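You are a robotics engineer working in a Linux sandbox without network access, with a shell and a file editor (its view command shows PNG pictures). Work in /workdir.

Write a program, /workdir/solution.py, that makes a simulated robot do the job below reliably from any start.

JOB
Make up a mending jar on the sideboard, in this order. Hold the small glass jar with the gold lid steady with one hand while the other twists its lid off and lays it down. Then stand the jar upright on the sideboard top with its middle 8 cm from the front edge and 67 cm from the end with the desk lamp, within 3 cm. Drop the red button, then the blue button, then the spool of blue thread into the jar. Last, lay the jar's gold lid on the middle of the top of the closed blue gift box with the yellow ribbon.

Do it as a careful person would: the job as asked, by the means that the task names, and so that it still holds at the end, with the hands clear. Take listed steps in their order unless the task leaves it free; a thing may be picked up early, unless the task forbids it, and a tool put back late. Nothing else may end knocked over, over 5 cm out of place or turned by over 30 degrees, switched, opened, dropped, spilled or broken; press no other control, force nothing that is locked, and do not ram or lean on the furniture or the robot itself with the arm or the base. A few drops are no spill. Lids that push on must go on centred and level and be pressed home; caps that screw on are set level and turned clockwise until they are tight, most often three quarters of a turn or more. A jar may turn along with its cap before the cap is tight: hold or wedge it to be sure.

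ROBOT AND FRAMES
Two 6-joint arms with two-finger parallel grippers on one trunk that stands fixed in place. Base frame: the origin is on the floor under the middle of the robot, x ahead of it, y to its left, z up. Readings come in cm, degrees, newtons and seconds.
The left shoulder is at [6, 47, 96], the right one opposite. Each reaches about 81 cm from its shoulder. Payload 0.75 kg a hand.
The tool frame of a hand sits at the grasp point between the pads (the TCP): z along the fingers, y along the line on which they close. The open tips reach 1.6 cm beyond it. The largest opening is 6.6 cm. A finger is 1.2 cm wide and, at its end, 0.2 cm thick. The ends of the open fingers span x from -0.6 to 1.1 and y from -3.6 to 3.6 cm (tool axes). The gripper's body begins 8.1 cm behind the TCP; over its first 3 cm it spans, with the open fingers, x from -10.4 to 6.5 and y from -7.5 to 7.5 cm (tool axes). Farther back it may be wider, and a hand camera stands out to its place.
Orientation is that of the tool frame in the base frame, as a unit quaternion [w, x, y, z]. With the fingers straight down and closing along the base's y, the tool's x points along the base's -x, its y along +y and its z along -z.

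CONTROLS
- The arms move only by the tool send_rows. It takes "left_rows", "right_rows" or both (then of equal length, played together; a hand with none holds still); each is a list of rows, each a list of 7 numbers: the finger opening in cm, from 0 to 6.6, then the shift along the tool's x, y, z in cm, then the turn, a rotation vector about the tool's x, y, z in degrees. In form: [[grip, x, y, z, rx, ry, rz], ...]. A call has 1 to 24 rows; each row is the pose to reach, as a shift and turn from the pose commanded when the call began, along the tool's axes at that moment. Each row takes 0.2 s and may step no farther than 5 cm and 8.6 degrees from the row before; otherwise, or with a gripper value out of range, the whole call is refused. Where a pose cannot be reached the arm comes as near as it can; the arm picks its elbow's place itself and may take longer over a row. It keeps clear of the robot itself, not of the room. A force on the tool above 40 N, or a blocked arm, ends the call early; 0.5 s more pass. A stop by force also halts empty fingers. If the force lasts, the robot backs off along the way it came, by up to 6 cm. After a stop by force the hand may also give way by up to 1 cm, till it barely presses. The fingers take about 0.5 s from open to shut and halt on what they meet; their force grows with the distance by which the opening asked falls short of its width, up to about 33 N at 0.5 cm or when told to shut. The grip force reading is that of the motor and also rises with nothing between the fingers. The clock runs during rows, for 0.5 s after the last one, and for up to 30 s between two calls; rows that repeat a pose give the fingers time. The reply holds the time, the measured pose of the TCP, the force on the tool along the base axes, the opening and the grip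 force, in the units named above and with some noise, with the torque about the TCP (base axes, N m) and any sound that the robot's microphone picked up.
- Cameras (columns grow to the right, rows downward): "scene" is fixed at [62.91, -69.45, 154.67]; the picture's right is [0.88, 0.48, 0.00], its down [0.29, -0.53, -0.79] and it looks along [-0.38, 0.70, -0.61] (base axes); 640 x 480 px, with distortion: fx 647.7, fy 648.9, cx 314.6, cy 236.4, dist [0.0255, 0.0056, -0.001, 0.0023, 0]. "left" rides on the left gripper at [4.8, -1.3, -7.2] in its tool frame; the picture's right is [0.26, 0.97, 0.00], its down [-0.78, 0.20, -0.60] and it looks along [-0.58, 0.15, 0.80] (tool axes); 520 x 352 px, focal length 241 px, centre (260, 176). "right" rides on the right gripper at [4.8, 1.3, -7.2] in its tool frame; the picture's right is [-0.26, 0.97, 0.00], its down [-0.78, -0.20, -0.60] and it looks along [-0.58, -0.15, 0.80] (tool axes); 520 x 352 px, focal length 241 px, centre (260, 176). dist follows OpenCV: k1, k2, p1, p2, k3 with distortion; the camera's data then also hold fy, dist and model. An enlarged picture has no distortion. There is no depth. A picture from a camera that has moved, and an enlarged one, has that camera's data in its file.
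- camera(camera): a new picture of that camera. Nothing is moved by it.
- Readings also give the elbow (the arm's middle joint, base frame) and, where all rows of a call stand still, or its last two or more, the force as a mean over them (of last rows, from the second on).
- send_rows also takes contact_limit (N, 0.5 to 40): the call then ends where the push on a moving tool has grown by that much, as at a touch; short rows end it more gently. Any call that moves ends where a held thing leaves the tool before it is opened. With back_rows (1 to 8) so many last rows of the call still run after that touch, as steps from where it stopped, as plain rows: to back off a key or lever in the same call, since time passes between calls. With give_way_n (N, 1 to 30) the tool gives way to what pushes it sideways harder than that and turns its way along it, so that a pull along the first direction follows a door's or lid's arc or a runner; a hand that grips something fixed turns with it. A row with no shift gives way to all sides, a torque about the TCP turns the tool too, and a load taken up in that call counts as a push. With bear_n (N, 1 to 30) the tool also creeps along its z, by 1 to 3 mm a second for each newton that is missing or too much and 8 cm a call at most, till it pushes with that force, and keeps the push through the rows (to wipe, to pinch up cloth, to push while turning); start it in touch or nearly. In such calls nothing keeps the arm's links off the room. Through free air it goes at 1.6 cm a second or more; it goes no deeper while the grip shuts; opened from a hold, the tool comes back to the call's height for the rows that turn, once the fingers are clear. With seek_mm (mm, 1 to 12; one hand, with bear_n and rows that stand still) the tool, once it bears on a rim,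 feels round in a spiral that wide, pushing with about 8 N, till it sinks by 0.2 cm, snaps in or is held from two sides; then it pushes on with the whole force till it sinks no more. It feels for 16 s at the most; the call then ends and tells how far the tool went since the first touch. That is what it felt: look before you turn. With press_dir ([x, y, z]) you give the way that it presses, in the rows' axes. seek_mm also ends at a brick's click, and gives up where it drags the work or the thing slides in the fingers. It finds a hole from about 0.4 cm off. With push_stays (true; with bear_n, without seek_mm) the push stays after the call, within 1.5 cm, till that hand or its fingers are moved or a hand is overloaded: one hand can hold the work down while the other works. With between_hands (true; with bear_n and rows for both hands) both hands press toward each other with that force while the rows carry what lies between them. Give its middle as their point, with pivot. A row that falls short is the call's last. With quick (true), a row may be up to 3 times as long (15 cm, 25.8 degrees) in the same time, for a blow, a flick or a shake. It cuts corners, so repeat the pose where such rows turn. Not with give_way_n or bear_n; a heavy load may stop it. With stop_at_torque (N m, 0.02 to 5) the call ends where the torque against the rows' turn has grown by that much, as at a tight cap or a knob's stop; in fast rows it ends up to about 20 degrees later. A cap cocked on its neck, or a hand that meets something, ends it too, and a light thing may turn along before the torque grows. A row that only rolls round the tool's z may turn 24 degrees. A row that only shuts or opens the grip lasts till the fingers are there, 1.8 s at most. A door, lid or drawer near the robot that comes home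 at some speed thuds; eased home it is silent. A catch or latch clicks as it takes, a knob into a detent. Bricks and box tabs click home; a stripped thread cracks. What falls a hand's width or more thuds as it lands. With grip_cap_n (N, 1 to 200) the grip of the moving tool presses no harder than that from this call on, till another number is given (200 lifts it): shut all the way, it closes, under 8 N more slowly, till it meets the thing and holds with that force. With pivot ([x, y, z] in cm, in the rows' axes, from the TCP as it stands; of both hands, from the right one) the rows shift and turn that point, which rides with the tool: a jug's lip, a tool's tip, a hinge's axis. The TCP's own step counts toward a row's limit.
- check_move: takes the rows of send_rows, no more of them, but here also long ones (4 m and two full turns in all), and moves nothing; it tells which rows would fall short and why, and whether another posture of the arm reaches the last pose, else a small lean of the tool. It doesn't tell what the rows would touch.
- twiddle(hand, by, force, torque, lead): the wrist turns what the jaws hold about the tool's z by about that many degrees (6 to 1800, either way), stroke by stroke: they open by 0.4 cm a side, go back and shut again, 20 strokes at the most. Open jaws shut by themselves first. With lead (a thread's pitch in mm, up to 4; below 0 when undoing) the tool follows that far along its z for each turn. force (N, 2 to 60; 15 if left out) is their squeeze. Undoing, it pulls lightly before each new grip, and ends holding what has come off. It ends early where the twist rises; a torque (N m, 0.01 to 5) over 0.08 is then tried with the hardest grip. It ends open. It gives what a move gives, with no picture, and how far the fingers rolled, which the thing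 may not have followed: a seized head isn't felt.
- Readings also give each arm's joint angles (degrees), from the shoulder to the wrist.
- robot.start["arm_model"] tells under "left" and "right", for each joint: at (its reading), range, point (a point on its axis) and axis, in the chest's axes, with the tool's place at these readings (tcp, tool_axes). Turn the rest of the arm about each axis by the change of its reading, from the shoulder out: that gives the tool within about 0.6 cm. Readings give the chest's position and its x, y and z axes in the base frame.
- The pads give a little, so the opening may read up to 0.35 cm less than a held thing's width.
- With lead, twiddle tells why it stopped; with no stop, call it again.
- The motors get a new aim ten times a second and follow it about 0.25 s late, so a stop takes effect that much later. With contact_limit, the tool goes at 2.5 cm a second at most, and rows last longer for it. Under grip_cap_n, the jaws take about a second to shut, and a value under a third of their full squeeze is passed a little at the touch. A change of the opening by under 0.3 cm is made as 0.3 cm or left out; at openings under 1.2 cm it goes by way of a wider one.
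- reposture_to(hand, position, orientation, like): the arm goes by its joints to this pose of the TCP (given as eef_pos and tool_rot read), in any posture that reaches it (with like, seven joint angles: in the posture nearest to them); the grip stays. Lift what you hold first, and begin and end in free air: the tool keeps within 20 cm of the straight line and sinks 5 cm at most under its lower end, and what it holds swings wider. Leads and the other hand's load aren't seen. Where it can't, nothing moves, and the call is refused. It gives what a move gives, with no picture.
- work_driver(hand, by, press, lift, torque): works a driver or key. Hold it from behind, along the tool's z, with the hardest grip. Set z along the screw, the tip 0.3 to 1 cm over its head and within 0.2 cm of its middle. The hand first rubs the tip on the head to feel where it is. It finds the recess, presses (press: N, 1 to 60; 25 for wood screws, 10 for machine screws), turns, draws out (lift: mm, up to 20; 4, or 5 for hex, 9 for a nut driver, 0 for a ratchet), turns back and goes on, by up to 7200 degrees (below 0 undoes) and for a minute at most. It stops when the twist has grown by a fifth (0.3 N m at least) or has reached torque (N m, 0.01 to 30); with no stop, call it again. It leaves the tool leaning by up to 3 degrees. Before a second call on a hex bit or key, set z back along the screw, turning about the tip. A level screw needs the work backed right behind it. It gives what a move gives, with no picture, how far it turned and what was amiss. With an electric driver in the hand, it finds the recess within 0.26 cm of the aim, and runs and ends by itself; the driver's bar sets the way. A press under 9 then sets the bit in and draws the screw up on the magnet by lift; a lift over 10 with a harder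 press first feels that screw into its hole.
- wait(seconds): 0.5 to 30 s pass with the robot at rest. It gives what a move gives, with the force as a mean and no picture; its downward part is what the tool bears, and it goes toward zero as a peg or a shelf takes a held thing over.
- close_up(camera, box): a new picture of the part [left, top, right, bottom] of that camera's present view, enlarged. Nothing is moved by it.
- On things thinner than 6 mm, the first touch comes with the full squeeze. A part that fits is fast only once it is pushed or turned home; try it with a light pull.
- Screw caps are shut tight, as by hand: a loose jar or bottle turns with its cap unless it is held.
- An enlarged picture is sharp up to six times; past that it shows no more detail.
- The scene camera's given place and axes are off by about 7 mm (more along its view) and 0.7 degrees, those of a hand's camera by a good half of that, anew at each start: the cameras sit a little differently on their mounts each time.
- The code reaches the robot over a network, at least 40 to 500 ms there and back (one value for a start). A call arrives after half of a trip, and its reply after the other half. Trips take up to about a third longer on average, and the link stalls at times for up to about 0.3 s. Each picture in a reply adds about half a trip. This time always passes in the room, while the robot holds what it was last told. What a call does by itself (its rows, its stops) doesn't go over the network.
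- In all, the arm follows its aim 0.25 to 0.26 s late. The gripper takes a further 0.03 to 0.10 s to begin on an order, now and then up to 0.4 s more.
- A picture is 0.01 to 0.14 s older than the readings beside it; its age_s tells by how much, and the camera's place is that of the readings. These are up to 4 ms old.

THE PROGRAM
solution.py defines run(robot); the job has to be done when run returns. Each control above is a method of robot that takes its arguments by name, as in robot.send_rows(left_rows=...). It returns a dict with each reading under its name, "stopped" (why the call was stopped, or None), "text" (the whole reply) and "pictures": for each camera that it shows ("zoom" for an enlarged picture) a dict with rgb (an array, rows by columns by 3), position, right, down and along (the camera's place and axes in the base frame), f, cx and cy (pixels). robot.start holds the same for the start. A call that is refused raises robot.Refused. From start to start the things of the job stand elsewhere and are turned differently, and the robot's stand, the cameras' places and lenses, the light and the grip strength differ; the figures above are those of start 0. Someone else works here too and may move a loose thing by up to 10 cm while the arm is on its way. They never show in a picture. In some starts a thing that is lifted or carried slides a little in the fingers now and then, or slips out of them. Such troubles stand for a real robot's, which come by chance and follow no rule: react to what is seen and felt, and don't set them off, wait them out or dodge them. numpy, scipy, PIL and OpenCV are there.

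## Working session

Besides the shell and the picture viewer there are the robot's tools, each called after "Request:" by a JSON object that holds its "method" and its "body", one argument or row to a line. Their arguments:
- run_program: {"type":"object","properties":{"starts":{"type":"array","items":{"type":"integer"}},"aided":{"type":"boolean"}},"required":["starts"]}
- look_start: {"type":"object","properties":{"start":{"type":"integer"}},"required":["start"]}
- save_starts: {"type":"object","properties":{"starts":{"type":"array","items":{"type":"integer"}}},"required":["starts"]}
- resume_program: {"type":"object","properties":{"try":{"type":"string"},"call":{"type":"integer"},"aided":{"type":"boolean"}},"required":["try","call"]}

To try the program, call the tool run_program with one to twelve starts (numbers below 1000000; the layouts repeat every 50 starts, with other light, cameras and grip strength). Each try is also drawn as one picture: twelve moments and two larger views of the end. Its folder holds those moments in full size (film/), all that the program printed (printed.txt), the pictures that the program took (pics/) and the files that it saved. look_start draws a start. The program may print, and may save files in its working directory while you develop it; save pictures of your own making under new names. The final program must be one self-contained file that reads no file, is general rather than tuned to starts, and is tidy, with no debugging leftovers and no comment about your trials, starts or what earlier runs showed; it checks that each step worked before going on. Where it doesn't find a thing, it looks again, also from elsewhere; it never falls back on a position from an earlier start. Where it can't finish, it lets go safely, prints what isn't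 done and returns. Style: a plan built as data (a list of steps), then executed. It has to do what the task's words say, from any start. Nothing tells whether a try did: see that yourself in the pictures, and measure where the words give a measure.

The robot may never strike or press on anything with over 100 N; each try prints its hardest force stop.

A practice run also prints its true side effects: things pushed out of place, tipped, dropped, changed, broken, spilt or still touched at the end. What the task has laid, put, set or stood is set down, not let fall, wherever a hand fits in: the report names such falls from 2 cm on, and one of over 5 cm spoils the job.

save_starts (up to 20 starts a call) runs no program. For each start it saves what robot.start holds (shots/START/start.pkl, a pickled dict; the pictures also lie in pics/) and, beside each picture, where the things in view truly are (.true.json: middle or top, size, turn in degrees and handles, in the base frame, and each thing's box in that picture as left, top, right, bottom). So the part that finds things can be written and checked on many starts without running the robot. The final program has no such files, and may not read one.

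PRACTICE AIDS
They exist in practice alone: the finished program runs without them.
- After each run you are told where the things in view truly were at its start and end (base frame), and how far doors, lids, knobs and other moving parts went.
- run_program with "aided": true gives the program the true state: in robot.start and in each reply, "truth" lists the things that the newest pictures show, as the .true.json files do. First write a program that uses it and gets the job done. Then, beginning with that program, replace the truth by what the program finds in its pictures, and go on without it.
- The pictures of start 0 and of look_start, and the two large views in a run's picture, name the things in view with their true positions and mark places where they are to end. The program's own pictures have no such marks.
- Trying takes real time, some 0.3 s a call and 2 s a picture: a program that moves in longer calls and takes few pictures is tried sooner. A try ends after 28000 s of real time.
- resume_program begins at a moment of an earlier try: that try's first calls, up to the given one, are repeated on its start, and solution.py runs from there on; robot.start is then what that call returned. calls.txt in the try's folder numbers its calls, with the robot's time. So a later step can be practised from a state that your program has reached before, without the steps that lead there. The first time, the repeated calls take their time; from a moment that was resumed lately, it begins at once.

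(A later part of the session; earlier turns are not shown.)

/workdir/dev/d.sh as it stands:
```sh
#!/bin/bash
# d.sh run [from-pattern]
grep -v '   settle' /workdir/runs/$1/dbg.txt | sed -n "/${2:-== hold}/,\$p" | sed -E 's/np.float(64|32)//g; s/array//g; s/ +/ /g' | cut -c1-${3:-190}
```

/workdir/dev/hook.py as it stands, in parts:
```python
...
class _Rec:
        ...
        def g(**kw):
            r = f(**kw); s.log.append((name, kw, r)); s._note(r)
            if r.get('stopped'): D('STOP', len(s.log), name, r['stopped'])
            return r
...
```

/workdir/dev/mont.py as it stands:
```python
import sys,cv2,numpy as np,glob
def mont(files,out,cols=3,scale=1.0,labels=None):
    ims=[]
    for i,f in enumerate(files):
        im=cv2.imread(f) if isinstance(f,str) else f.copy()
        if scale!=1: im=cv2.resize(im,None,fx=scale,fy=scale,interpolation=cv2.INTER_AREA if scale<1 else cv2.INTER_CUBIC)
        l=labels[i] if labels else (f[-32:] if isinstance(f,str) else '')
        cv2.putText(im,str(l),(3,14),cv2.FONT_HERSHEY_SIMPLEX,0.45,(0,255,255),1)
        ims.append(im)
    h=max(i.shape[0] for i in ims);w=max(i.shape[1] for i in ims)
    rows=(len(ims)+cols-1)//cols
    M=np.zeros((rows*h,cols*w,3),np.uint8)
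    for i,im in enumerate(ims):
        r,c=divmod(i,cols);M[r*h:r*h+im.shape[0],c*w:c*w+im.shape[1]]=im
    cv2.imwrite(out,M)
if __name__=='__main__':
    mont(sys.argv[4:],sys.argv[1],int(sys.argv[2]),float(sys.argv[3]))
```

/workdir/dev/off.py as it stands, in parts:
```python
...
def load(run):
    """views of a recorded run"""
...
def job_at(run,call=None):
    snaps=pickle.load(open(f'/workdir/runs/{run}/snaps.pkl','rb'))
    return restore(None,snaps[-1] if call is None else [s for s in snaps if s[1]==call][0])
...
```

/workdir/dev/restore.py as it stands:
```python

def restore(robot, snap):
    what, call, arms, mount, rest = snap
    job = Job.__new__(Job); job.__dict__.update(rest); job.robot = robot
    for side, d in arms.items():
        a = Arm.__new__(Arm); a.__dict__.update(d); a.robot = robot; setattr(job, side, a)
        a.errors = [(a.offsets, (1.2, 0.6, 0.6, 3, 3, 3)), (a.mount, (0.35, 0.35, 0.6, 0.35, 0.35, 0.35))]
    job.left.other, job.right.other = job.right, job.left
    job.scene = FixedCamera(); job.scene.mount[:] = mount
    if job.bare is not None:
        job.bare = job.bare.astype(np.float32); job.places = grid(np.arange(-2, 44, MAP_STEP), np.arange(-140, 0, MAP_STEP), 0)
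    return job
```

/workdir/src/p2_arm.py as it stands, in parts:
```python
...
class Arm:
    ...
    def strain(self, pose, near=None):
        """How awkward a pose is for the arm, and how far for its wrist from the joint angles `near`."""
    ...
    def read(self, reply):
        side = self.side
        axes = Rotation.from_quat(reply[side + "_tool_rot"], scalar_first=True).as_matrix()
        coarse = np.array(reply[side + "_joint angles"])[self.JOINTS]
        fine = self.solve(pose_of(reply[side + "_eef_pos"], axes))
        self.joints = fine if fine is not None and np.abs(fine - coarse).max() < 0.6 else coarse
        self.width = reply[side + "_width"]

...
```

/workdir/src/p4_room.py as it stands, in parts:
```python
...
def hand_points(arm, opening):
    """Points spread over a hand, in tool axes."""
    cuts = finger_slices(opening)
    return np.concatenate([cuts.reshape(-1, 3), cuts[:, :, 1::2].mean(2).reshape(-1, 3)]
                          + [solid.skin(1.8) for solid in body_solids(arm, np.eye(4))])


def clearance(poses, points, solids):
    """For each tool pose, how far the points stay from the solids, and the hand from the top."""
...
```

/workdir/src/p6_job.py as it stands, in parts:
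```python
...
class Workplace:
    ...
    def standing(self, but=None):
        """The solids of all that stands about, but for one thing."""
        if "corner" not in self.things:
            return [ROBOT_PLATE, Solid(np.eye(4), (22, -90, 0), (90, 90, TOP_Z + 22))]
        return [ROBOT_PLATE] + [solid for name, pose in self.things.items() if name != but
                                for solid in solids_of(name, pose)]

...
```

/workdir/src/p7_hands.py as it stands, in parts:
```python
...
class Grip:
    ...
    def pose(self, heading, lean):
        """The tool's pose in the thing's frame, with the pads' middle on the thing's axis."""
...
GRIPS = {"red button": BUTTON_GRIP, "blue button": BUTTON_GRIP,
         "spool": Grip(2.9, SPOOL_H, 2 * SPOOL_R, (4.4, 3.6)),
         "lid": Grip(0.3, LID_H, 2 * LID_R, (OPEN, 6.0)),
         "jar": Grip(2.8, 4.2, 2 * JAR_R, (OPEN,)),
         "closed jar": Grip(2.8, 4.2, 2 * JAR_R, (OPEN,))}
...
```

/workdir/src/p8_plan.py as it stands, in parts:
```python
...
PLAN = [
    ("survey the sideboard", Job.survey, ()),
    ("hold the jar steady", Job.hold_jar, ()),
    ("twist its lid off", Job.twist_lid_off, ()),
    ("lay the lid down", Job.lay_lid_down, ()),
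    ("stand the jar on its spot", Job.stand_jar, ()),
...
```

Request:
{"method": "run_program", "body": {
  "starts": [4,1,2,6],
  "aided": true
}}

```text
start 4: the program ran to its end; ended at 355 s after 228 calls; force stops 0; side effects: jar small/cap is still touched; jar small/cap does not stay where it was left; picture: runs/017_start4/film.png
truly, at the start (base frame, cm): small honey jar middle [45.0, 13.0, 95.5], turned -90.0 degrees; sideboard top top [49.8, -4.0, 80.0], turned -90.0 degrees; coat button middle [31.3, 3.2, 80.2], turned -173.0 degrees; jar small top [45.0, 13.0, 92.7], turned -90.0 degrees; coat button middle [39.9, -15.9, 80.2], turned 98.0 degrees; thread spool middle [33.3, -11.3, 82.1], turned 11.0 degrees; small honey jar lid middle [45.0, 13.0, 98.2], turned -90.0 degrees; gift box lid middle [45.0, 13.0, 89.7], turned -90.0 degrees; fifty pence till key middle [41.0, -46.4, 93.4], slid to -0.0 (shut 0.0, open 0.4); one pound fifty till key middle [41.0, -52.0, 93.4], slid to -0.0 (shut 0.0, open 0.4); twenty pence till key middle [41.0, -40.8, 93.4], slid to -0.0 (shut 0.0, open 0.4); clear till key middle [41.0, -57.6, 93.4], slid to -0.0 (shut 0.0, open 0.4); cash till key middle [41.0, -63.2, 93.4], slid to -0.0 (shut 0.0, open 0.4); shop till middle [48.0, -52.0, 90.2], turned -90.0 degrees; till drawer middle [42.6, -52.0, 83.2], slid to 0.0 (shut 0.0, open 15.0); gift box middle [45.0, 13.0, 84.8], turned -90.0 degrees
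truly, at the end (base frame, cm): small honey jar middle [37.0, -0.7, 83.2], turned -94.0 degrees; sideboard top top [49.8, -4.0, 80.0], turned -90.0 degrees; coat button middle [37.0, -0.7, 80.6], turned 172.0 degrees; jar small top [37.0, -0.7, 80.4], turned -94.0 degrees; coat button middle [37.5, 0.0, 81.1], turned 110.0 degrees; thread spool middle [37.2, -0.2, 83.5], turned 7.0 degrees; small honey jar lid middle [44.7, 13.3, 95.1], turned 118.0 degrees; gift box lid middle [45.0, 13.0, 89.7], turned -90.0 degrees; gift box middle [45.0, 13.0, 84.8], turned -90.0 degrees; cash box key middle [48.9, -13.1, 83.6], turned to 0.0 degrees (shut 0.0, open 90.0); desk lamp cord middle [66.3, 25.8, 81.9]; cash box lid middle [57.8, -13.0, 87.6], turned to -0.0 degrees (shut 0.0, open 105.0); cash box middle [58.0, -13.0, 82.6], turned -90.0 degrees; coin middle [36.0, -16.0, 80.1], turned -90.0 degrees; desk lamp plug middle [69.8, 37.0, 100.0], turned -90.0 degrees; top sideboard drawer middle [43.2, -4.0, 63.0], slid to 0.0 (shut 0.0, open 30.8)
truly, parts that move: fifty pence till key slides from 0 (shut) to 4 (open) mm: -0 at the start, -0 to -0 on the way, -0 at the end; one pound fifty till key slides from 0 (shut) to 4 (open) mm: -0 at the start, -0 to -0 on the way, -0 at the end; twenty pence till key slides from 0 (shut) to 4 (open) mm: -0 at the start, -0 to -0 on the way, -0 at the end; clear till key slides from 0 (shut) to 4 (open) mm: -0 at the start, -0 to -0 on the way, -0 at the end; cash till key slides from 0 (shut) to 4 (open) mm: -0 at the start, -0 to -0 on the way, -0 at the end; till drawer slides from 0 (shut) to 150 (open) mm: 0 at the start, 0 to 0 on the way, 0 at the end; cash box key turns from 0 (shut) to 90 (open) degrees: 0 at the start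, 0 to 0 on the way, 0 at the end; cash box lid turns from 0 (shut) to 105 (open) degrees: -0 at the start, -0 to -0 on the way, -0 at the end
lay the lid on the gift box: the gift box is not where it was
lay the lid on the gift box: the gift box is nowhere to be seen
lay the lid on the gift box: the gift box is nowhere to be seen
lay the lid on the gift box: the gift box is nowhere to be seen
Not done: lay the lid on the gift box; draw the hands clear

start 1: the program ran to its end; ended at 281 s after 148 calls; force stops 0; side effects: jar small/cap on the floor; picture: runs/017_start1/film.png
truly, at the start (base frame, cm): small honey jar middle [45.0, 13.0, 95.5], turned -90.0 degrees; sideboard top top [49.8, -4.0, 80.0], turned -90.0 degrees; coat button middle [30.5, 1.2, 80.2], turned 31.0 degrees; jar small top [45.0, 13.0, 92.7], turned -90.0 degrees; coat button middle [45.9, 0.6, 80.2], turned -23.0 degrees; thread spool middle [42.6, -16.1, 82.1], turned 51.0 degrees; small honey jar lid middle [45.0, 13.0, 98.2], turned -90.0 degrees; gift box lid middle [45.0, 13.0, 89.7], turned -90.0 degrees; gift box middle [45.0, 13.0, 84.8], turned -90.0 degrees; coin middle [36.0, -16.0, 80.1], turned -90.0 degrees; coin middle [34.0, -20.0, 80.1], turned -90.0 degrees; cash box key middle [48.9, -13.1, 83.6], turned to 0.0 degrees (shut 0.0, open 90.0); coin middle [36.0, -24.0, 80.1], turned -90.0 degrees; twenty pence till key middle [41.0, -40.8, 93.4], slid to -0.0 (shut 0.0, open 0.4); coin middle [34.0, -28.0, 80.1], turned -90.0 degrees; cash box lid middle [57.7, -13.0, 87.6], turned to -0.0 degrees (shut 0.0, open 105.0)
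truly, at the end (base frame, cm): small honey jar middle [36.8, -1.4, 83.2], turned -111.0 degrees; sideboard top top [49.8, -4.0, 80.0], turned -90.0 degrees; coat button middle [36.8, -1.4, 80.6], turned 31.0 degrees; jar small top [36.8, -1.4, 80.4], turned -111.0 degrees; coat button middle [45.9, 0.6, 80.2], turned -23.0 degrees; thread spool middle [42.6, -16.1, 82.1], turned 51.0 degrees; gift box lid middle [45.0, 13.0, 89.7], turned -90.0 degrees; gift box middle [45.0, 13.0, 84.8], turned -90.0 degrees; cash box key middle [48.9, -13.1, 83.6], turned to 0.0 degrees (shut 0.0, open 90.0); coin middle [36.0, -16.0, 80.1], turned -90.0 degrees; coin middle [34.0, -20.0, 80.1], turned -90.0 degrees; cash box lid middle [57.7, -13.0, 87.6], turned to -0.0 degrees (shut 0.0, open 105.0); coin middle [36.0, -24.0, 80.1], turned -90.0 degrees; cash box middle [58.0, -13.0, 82.6], turned -90.0 degrees; coin middle [34.0, -28.0, 80.1], turned -90.0 degrees; top sideboard drawer middle [43.2, -4.0, 63.0], slid to 0.0 (shut 0.0, open 30.8)
truly, parts that move: cash box key turns from 0 (shut) to 90 (open) degrees: 0 at the start, 0 to 0 on the way, 0 at the end; twenty pence till key slides from 0 (shut) to 4 (open) mm: -0 at the start, -0 to -0 on the way, -0 at the end; cash box lid turns from 0 (shut) to 105 (open) degrees: -0 at the start, -0 to -0 on the way, -0 at the end; fifty pence till key slides from 0 (shut) to 4 (open) mm: -0 at the start, -0 to -0 on the way, -0 at the end; one pound fifty till key slides from 0 (shut) to 4 (open) mm: -0 at the start, -0 to -0 on the way, -0 at the end; clear till key slides from 0 (shut) to 4 (open) mm: -0 at the start, -0 to -0 on the way, -0 at the end; top sideboard drawer slides from 0 (shut) to 308 (open) mm: 0 at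 the start, 0 to 0 on the way, 0 at the end
lay the lid down: the lid is not where it was
drop the blue button into the jar: no hand can get at the blue button
drop the blue button into the jar: no hand can get at the blue button
drop the blue button into the jar: no hand can get at the blue button
drop the blue button into the jar: no hand can get at the blue button
Not done: drop the blue button into the jar; drop the spool into the jar; lay the lid on the gift box; draw the hands clear

start 2: the program ran to its end; ended at 282 s after 206 calls; force stops 0; side effects: jar small/cap is still touched; jar small/cap does not stay where it was left; picture: runs/017_start2/film.png
truly, at the start (base frame, cm): small honey jar middle [40.0, 13.0, 95.5], turned -90.0 degrees; sideboard top top [44.8, -4.0, 80.0], turned -90.0 degrees; coat button middle [41.3, -13.3, 80.2], turned 105.0 degrees; jar small top [40.0, 13.0, 92.7], turned -90.0 degrees; coat button middle [39.8, -5.1, 80.2], turned 133.0 degrees; thread spool middle [29.9, -11.4, 82.1], turned 140.0 degrees; small honey jar lid middle [40.0, 13.0, 98.2], turned -90.0 degrees; gift box lid middle [40.0, 13.0, 89.7], turned -90.0 degrees; gift box middle [40.0, 13.0, 84.8], turned -90.0 degrees; cash box key middle [43.9, -13.1, 83.6], turned to 0.0 degrees (shut 0.0, open 90.0); coin middle [31.0, -16.0, 80.1], turned -90.0 degrees; coin middle [29.0, -20.0, 80.1], turned -90.0 degrees; cash box lid middle [52.8, -13.0, 87.6], turned to -0.0 degrees (shut 0.0, open 105.0); coin middle [31.0, -24.0, 80.1], turned -90.0 degrees; twenty pence till key middle [36.0, -40.8, 93.4], slid to -0.0 (shut 0.0, open 0.4); coin middle [29.0, -28.0, 80.1], turned -90.0 degrees
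truly, at the end (base frame, cm): small honey jar middle [31.9, -1.6, 83.2], turned -105.0 degrees; sideboard top top [44.8, -4.0, 80.0], turned -90.0 degrees; coat button middle [31.9, -1.2, 80.6], turned 166.0 degrees; jar small top [31.9, -1.6, 80.4], turned -105.0 degrees; coat button middle [31.9, -1.3, 81.1], turned 150.0 degrees; thread spool middle [31.9, -1.1, 83.5], turned 141.0 degrees; small honey jar lid middle [40.2, 12.9, 95.4], turned -105.0 degrees; gift box lid middle [40.0, 13.0, 89.7], turned -90.0 degrees; gift box middle [40.0, 13.0, 84.8], turned -90.0 degrees; cash box key middle [44.1, -13.0, 83.6], turned to 0.3 degrees (shut 0.0, open 90.0); desk lamp cord middle [61.3, 25.8, 81.9]; cash box lid middle [52.9, -12.9, 87.6], turned to -0.0 degrees (shut 0.0, open 105.0); cash box middle [53.2, -12.9, 82.6], turned -91.0 degrees; coin middle [31.0, -16.0, 80.1], turned -90.0 degrees; desk lamp plug middle [64.8, 37.0, 100.0], turned -90.0 degrees; coin middle [29.0, -20.0, 80.1], turned -90.0 degrees
truly, parts that move: cash box key turns from 0 (shut) to 90 (open) degrees: 0 at the start, 0 to 0.3 on the way, 0.3 at the end; cash box lid turns from 0 (shut) to 105 (open) degrees: -0 at the start, -0 to -0 on the way, -0 at the end; twenty pence till key slides from 0 (shut) to 4 (open) mm: -0 at the start, -0 to -0 on the way, -0 at the end; fifty pence till key slides from 0 (shut) to 4 (open) mm: -0 at the start, -0 to -0 on the way, -0 at the end; one pound fifty till key slides from 0 (shut) to 4 (open) mm: -0 at the start, -0 to -0 on the way, -0 at the end; clear till key slides from 0 (shut) to 4 (open) mm: -0 at the start, -0 to -0 on the way, -0 at the end; top sideboard drawer slides from 0 (shut) to 308 (open) mm: 0 at the start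, 0 to 0 on the way, 0 at the end
lay the lid on the gift box: the gift box is not where it was
lay the lid on the gift box: the gift box is nowhere to be seen
lay the lid on the gift box: the gift box is nowhere to be seen
lay the lid on the gift box: the gift box is nowhere to be seen
Not done: lay the lid on the gift box; draw the hands clear

start 6: the program ran to its end; ended at 319 s after 206 calls; force stops 0; side effects: jar small/cap on the floor; picture: runs/017_start6/film.png
truly, at the start (base frame, cm): small honey jar middle [50.0, 13.0, 95.5], turned -90.0 degrees; sideboard top top [54.8, -4.0, 80.0], turned -90.0 degrees; coat button middle [51.8, -6.0, 80.2], turned 94.0 degrees; jar small top [50.0, 13.0, 92.7], turned -90.0 degrees; coat button middle [51.0, -17.0, 80.2], turned -169.0 degrees; thread spool middle [39.3, -12.4, 82.1], turned 49.0 degrees; small honey jar lid middle [50.0, 13.0, 98.2], turned -90.0 degrees; gift box lid middle [50.0, 13.0, 89.7], turned -90.0 degrees; fifty pence till key middle [46.0, -46.4, 93.4], slid to -0.0 (shut 0.0, open 0.4); one pound fifty till key middle [46.0, -52.0, 93.4], slid to -0.0 (shut 0.0, open 0.4); twenty pence till key middle [46.0, -40.8, 93.4], slid to -0.0 (shut 0.0, open 0.4); clear till key middle [46.0, -57.6, 93.4], slid to -0.0 (shut 0.0, open 0.4); cash till key middle [46.0, -63.2, 93.4], slid to -0.0 (shut 0.0, open 0.4); shop till middle [53.0, -52.0, 90.2], turned -90.0 degrees; till drawer middle [47.6, -52.0, 83.2], slid to 0.0 (shut 0.0, open 15.0); coin middle [39.0, -28.0, 80.1], turned -90.0 degrees
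truly, at the end (base frame, cm): small honey jar middle [42.1, -1.1, 83.2], turned -75.0 degrees; sideboard top top [54.8, -4.0, 80.0], turned -90.0 degrees; coat button middle [42.2, -1.0, 80.6], turned 110.0 degrees; jar small top [42.1, -1.1, 80.4], turned -75.0 degrees; coat button middle [42.1, -0.9, 81.1], turned -154.0 degrees; thread spool middle [41.7, -1.3, 83.5], turned 66.0 degrees; small honey jar lid middle [27.7, -13.7, 0.8], turned 174.0 degrees; gift box lid middle [50.4, 15.4, 89.7], turned -99.0 degrees; cash box key middle [53.9, -13.1, 83.6], turned to 0.0 degrees (shut 0.0, open 90.0); gift box middle [50.4, 15.3, 84.8], turned -99.0 degrees; coin middle [41.0, -16.0, 80.1], turned -90.0 degrees; coin middle [39.0, -20.0, 80.1], turned -90.0 degrees; cash box lid middle [62.8, -13.0, 87.6], turned to -0.0 degrees (shut 0.0, open 105.0); coin middle [41.0, -24.0, 80.1], turned -90.0 degrees; cash box middle [63.0, -13.0, 82.6], turned -90.0 degrees; coin middle [39.0, -28.0, 80.1], turned -90.0 degrees
truly, parts that move: fifty pence till key slides from 0 (shut) to 4 (open) mm: -0 at the start, -0 to -0 on the way, -0 at the end; one pound fifty till key slides from 0 (shut) to 4 (open) mm: -0 at the start, -0 to -0 on the way, -0 at the end; twenty pence till key slides from 0 (shut) to 4 (open) mm: -0 at the start, -0 to -0 on the way, -0 at the end; clear till key slides from 0 (shut) to 4 (open) mm: -0 at the start, -0 to -0 on the way, -0 at the end; cash till key slides from 0 (shut) to 4 (open) mm: -0 at the start, -0 to -0 on the way, -0 at the end; till drawer slides from 0 (shut) to 150 (open) mm: 0 at the start, 0 to 0 on the way, 0 at the end; cash box key turns from 0 (shut) to 90 (open) degrees: 0 at the start, 0 to 0 on the way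, 0 at the end; cash box lid turns from 0 (shut) to 105 (open) degrees: -0 at the start, -0 to -0 on the way, -0 at the end
lay the lid down: the lid is not where it was
lay the lid on the gift box: the lid is nowhere to be seen
lay the lid on the gift box: the lid is nowhere to be seen
lay the lid on the gift box: the lid is nowhere to be seen
lay the lid on the gift box: the lid is nowhere to be seen
Not done: lay the lid on the gift box; draw the hands clear
```

```bash
cd /workdir
for s in 1 6; do dev/d.sh 017_start$s '== lay the lid down' 150| head -10; done;  dev/d.sh 017_start4 '== lay the lid on' 150| sed -n 7,13p; dev/d.sh 017_start6 '== drop the red' 150| grep -E 'pick|travel|STOP|width'|head -20
```

```text
== lay the lid down 71
release lid (([ 26.5 , -22.21, 81.83]), (1.7), (0.93), ([-0. , 0.01, 1. ]))
travel right [ 26.5 -22.21 83.83] 16 0.1 1.1 [ 51. 9. 125. -1. 46. -75.]
grasp lid [-0.01 0.01 -0. ] 0.1 0.75 [ 26.43 -22.29 81.76] [([26.7, -22.6], 81.7, 1)]
 touch 0.35 [-0.04 -0.03 0.04]
observe lid [ 26.53 -22.3 80. ] [0. 0. 0.] 0.0 [([15.5, -20.1], 0.0, 0)]
TROUBLE the lid is not where it was 84
== lay the lid down 84
== stand the jar on its spot 84
pick jar ('right', ([ 40.59, -11.2 , 94.73]), (9.0), 6.6, (1.1), (0.11), ([-0.08, -0.13, 0.99]))
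== lay the lid down 74
release lid (([ 31.26, -14.11, 81.9 ]), (2.2), (0.84), ([-0.03, 0.01, 1. ]))
travel right [ 31.26 -14.11 83.9 ] 21 -0.1 0.9 [ 53. 22. 103. -2. 54. -113.]
grasp lid [ 0.01 -0.01 -0.01] 0.5 0.7 [ 31.46 -14.13 82.08] [([31.9, -14.4], 82.0, 2)]
 touch 0.35 [ 0.12 0.11 -0.03]
observe lid [ 31.38 -13.97 80. ] [0. 0. 0.] 0.0 [([27.7, -13.7], 0.0, 0)]
TROUBLE the lid is not where it was 86
== lay the lid down 86
== stand the jar on its spot 86
pick jar ('right', ([ 42.54, -12.79, 94.39]), (15.0), 6.6, (1.0), (0.39), ([-0.26, -0.01, 0.96]))
grasp lid [-0.25 0.01 0.37] 0.9 0.6 [ 41.88 -23.99 81.73] [([43.1, -23.7], 81.8, 2)]
release lid (([44.08, 12.03, 94.38]), (1.8), (0.71), ([-0.39, -0.65, 0.66]))
travel right [44.08 12.03 96.38] 15 0.0 0.8 [57. 45. 52. 3. 34. -4.]
grasp lid [ 0.03 0.02 -0.02] 0.6 0.6 [44.17 12.74 94.06] [([44.7, 13.3], 94.2, 2)]
observe gift box [44.35 12.46 80. ] [-0.09 -0.18 0. ] 0.03 [([45.0, 13.0], 80.0, 0)]
TROUBLE the gift box is not where it was 228
== lay the lid on the gift box 228
pick red button ('right', ([51.02, -5.7 , 81.75]), (24.0), 4.4, (1.2), (0.41), ([-0.39, -0.11, 0.91]))
travel right [48.27 -6.43 88.14] 5 0.2 1.9 [ 48. 38. 71. -16. 52. 41.]
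width 2.66 [ 0.14 0.06 -0. ]
travel right [41.4 -0.85 89.7 ] 13 0.0 0.8 [ 56. 35. 73. -14. 51. 33.]
pick blue button ('right', ([ 50.33, -16.72, 81.75]), (24.0), 4.4, (1.4), (0.25), ([-0.35, -0.2 , 0.91]))
travel right [ 47.86 -18.15 88.14] 1 2.0 3.7 [35. 22. 98. -4. 36. 8.]
width 2.62 [0.32 0.21 0.01]
travel right [41.6 -0.63 89.66] 10 -0.3 0.7 [54. 34. 74. -5. 47. 11.]
pick spool ('right', ([ 38.78, -12.09, 84.62]), (16.0), 4.4, (5.0), (0.19), ([-0.19, -0.19, 0.96]))
travel right [ 37.41 -13.46 91.34] 1 2.5 4.2 [ 47. 15. 101. -1. 48. 3.]
width 2.66 [0.17 0.1 0.05]
travel right [41.45 -0.75 92.71] 9 -0.3 0.7 [53. 38. 59. -2. 68. 9.]
```

```bash
cd /workdir; python3 - <<'E'
import pickle,numpy as np
for run,key in (('017_start6','gift box'),('017_start2','cash box')):
  st,log=pickle.load(open(f'runs/{run}/rec.pkl','rb'));last=None
  for i,(n,kw,r) in enumerate(log):
    for t in r.get('truth') or []:
        if t['name']==key and (t['centre'],t['yaw'])!=last: last=(t['centre'],t['yaw']);print(run,i+1,last)
E
grep == runs/017_start6/dbg.txt | tr '\n' ' '; dev/d.sh 017_start6 '== stand' 150| head -12; python3 dev/mont.py dev/m1.png 3 .8 $(ls runs/017_start4/pics/*.png | tail -1) $(ls runs/017_start2/pics/*.png | tail -1)
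```

```text
017_start6 6 ([50.0, 13.0, 84.8], -90.0)
017_start6 98 ([50.5, 14.7, 84.8], -96.0)
017_start6 103 ([50.4, 15.3, 84.8], -99.0)
017_start2 42 ([53.0, -13.0, 82.6], -90.0)
017_start2 129 ([53.0, -13.0, 82.7], -90.0)
017_start2 132 ([53.2, -12.9, 82.6], -91.0)
== survey the sideboard 0 == hold the jar steady 37 == twist its lid off 56 == lay the lid down 74 == lay the lid down 86 == stand the jar on its spot 86 == drop the red button into the jar 118 == drop the blue button into the jar 147 == drop the spool into the jar 174 == lay the lid on the gift box 206 == lay the lid on the gift box 206 == lay the lid on the gift box 206 == lay the lid on the gift box 206 == stand the jar on its spot 86
pick jar ('right', ([ 42.54, -12.79, 94.39]), (15.0), 6.6, (1.0), (0.39), ([-0.26, -0.01, 0.96]))
travel right [ 40.7 -12.89 101.14] 19 -0.1 1.6 [ 49. 18. 76. -11. 75. 51.]
observe jar [ 42.16 -12.84 89.86] [-0.17 -0.11 0.06] 0.98 [([42.9, -13.1], 89.7, 2)]
observe jar [ 42.18 -12.84 89.71] [-0.15 -0.11 -0.08] 0.9 [([42.9, -13.1], 89.6, 2)]
width 5.38 [ 0.06 0.01 -0.13]
travel left [ 16.32 32.26 114.01] 33 -0.5 0.0 [ 55. -31. 103. -0. 108. -0.]
grasp jar [ 0.22 -0.02 -0.15] 1.9 0.62 [ 41.91 -13.09 89.1 ] [([42.9, -13.3], 89.1, 2)]
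release jar (([41.36, -0.92, 84.53]), (3.7), (0.15), ([-0.27, -0.15, 0.95]))
travel right [41.36 -0.92 86.53] 1 0.2 1.2 [55. 40. 68. -9. 55. 29.]
grasp jar [-0.13 0.01 0.01] 1.3 0.72 [41.36 -1.1 82.23] [([42.1, -1.3], 82.2, 2)]
 touch 0.35 [0.02 0.12 0.1 ]
```

View /workdir/dev/m1.png

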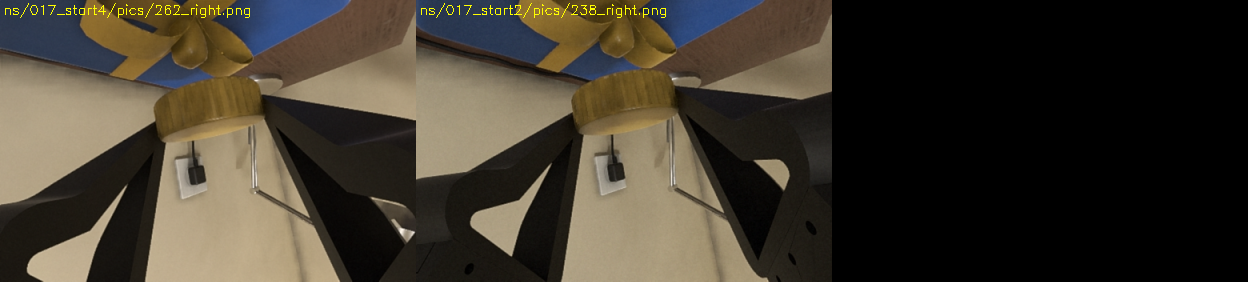

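```bash
cd /workdir; sed -n '94,104p' runs/017_start6/calls.txt | tr '\n' ';'; dev/d.sh 017_start6 | grep -m1 'release closed'; cat > dev/t13.py <<'E'
exec(open('/workdir/dev/off.py').read())
job=job_at(sys.argv[1],int(sys.argv[2]) if len(sys.argv)>3 else None);n=sys.argv[-1]
print({k:v[:2,3] for k,v in job.things.items()})
sol=job.standing(n);g=GRIPS[n]
for arm in job.arms:
  res=[]
  for lean in range(-56,57,4):
    P=[job.things[n]@g.pose(h,lean) for h in range(0,360,5)]
    ok=[(h*5,p) for h,p in enumerate(P) if arm.strain(p)<9]
    if not ok: continue
    r=clearance([p for _,p in ok],hand_points(arm,3.6),sol);k=r.argmax()
    res.append((round(r[k],2),lean,ok[k][0],round(arm.strain(ok[k][1]),2)))
  print(arm.side,[tuple(map(float,x)) for x in sorted(res)[::-1][:6]])
E
python3 dev/t13.py 017_start1 'blue button'
```

```text
94 173.9 s send_rows;95 175.3 s send_rows;96 176.6 s send_rows;97 178.2 s send_rows;98 179.7 s send_rows;99 185.8 s send_rows;100 191.4 s send_rows;101 192.6 s wait;102 192.9 s camera;103 195.4 s send_rows;104 196.6 s wait;release closed jar (([ 42.26, -12.54, 93.4 ]), (2.8), (0.81), ([0., 0., 1.]))
{'gift box': array([44.81, 13.2 ]), 'spool': array([ 42.34, -15.82]), 'blue button': array([45.65,  0.84]), 'corner': array([28.93, 65.7 ]), 'cash box': array([ 57.81, -12.75]), 'till': array([ 46.94, -47.63]), 'jar': array([36.56, -1.13])}
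left [(-0.35, -36.0, 200.0, 0.61), (-0.43, -32.0, 200.0, 0.63), (-0.6, -40.0, 200.0, 0.6), (-0.69, -8.0, 145.0, 0.73), (-0.75, 12.0, 305.0, 0.32), (-0.76, -24.0, 195.0, 0.62)]
right [(0.52, -20.0, 220.0, 0.44), (0.38, -24.0, 215.0, 0.33), (0.32, 16.0, 40.0, 0.33), (0.25, 24.0, 50.0, 0.01), (0.21, -28.0, 210.0, 0.32), (0.16, 20.0, 50.0, 0.15)]
```

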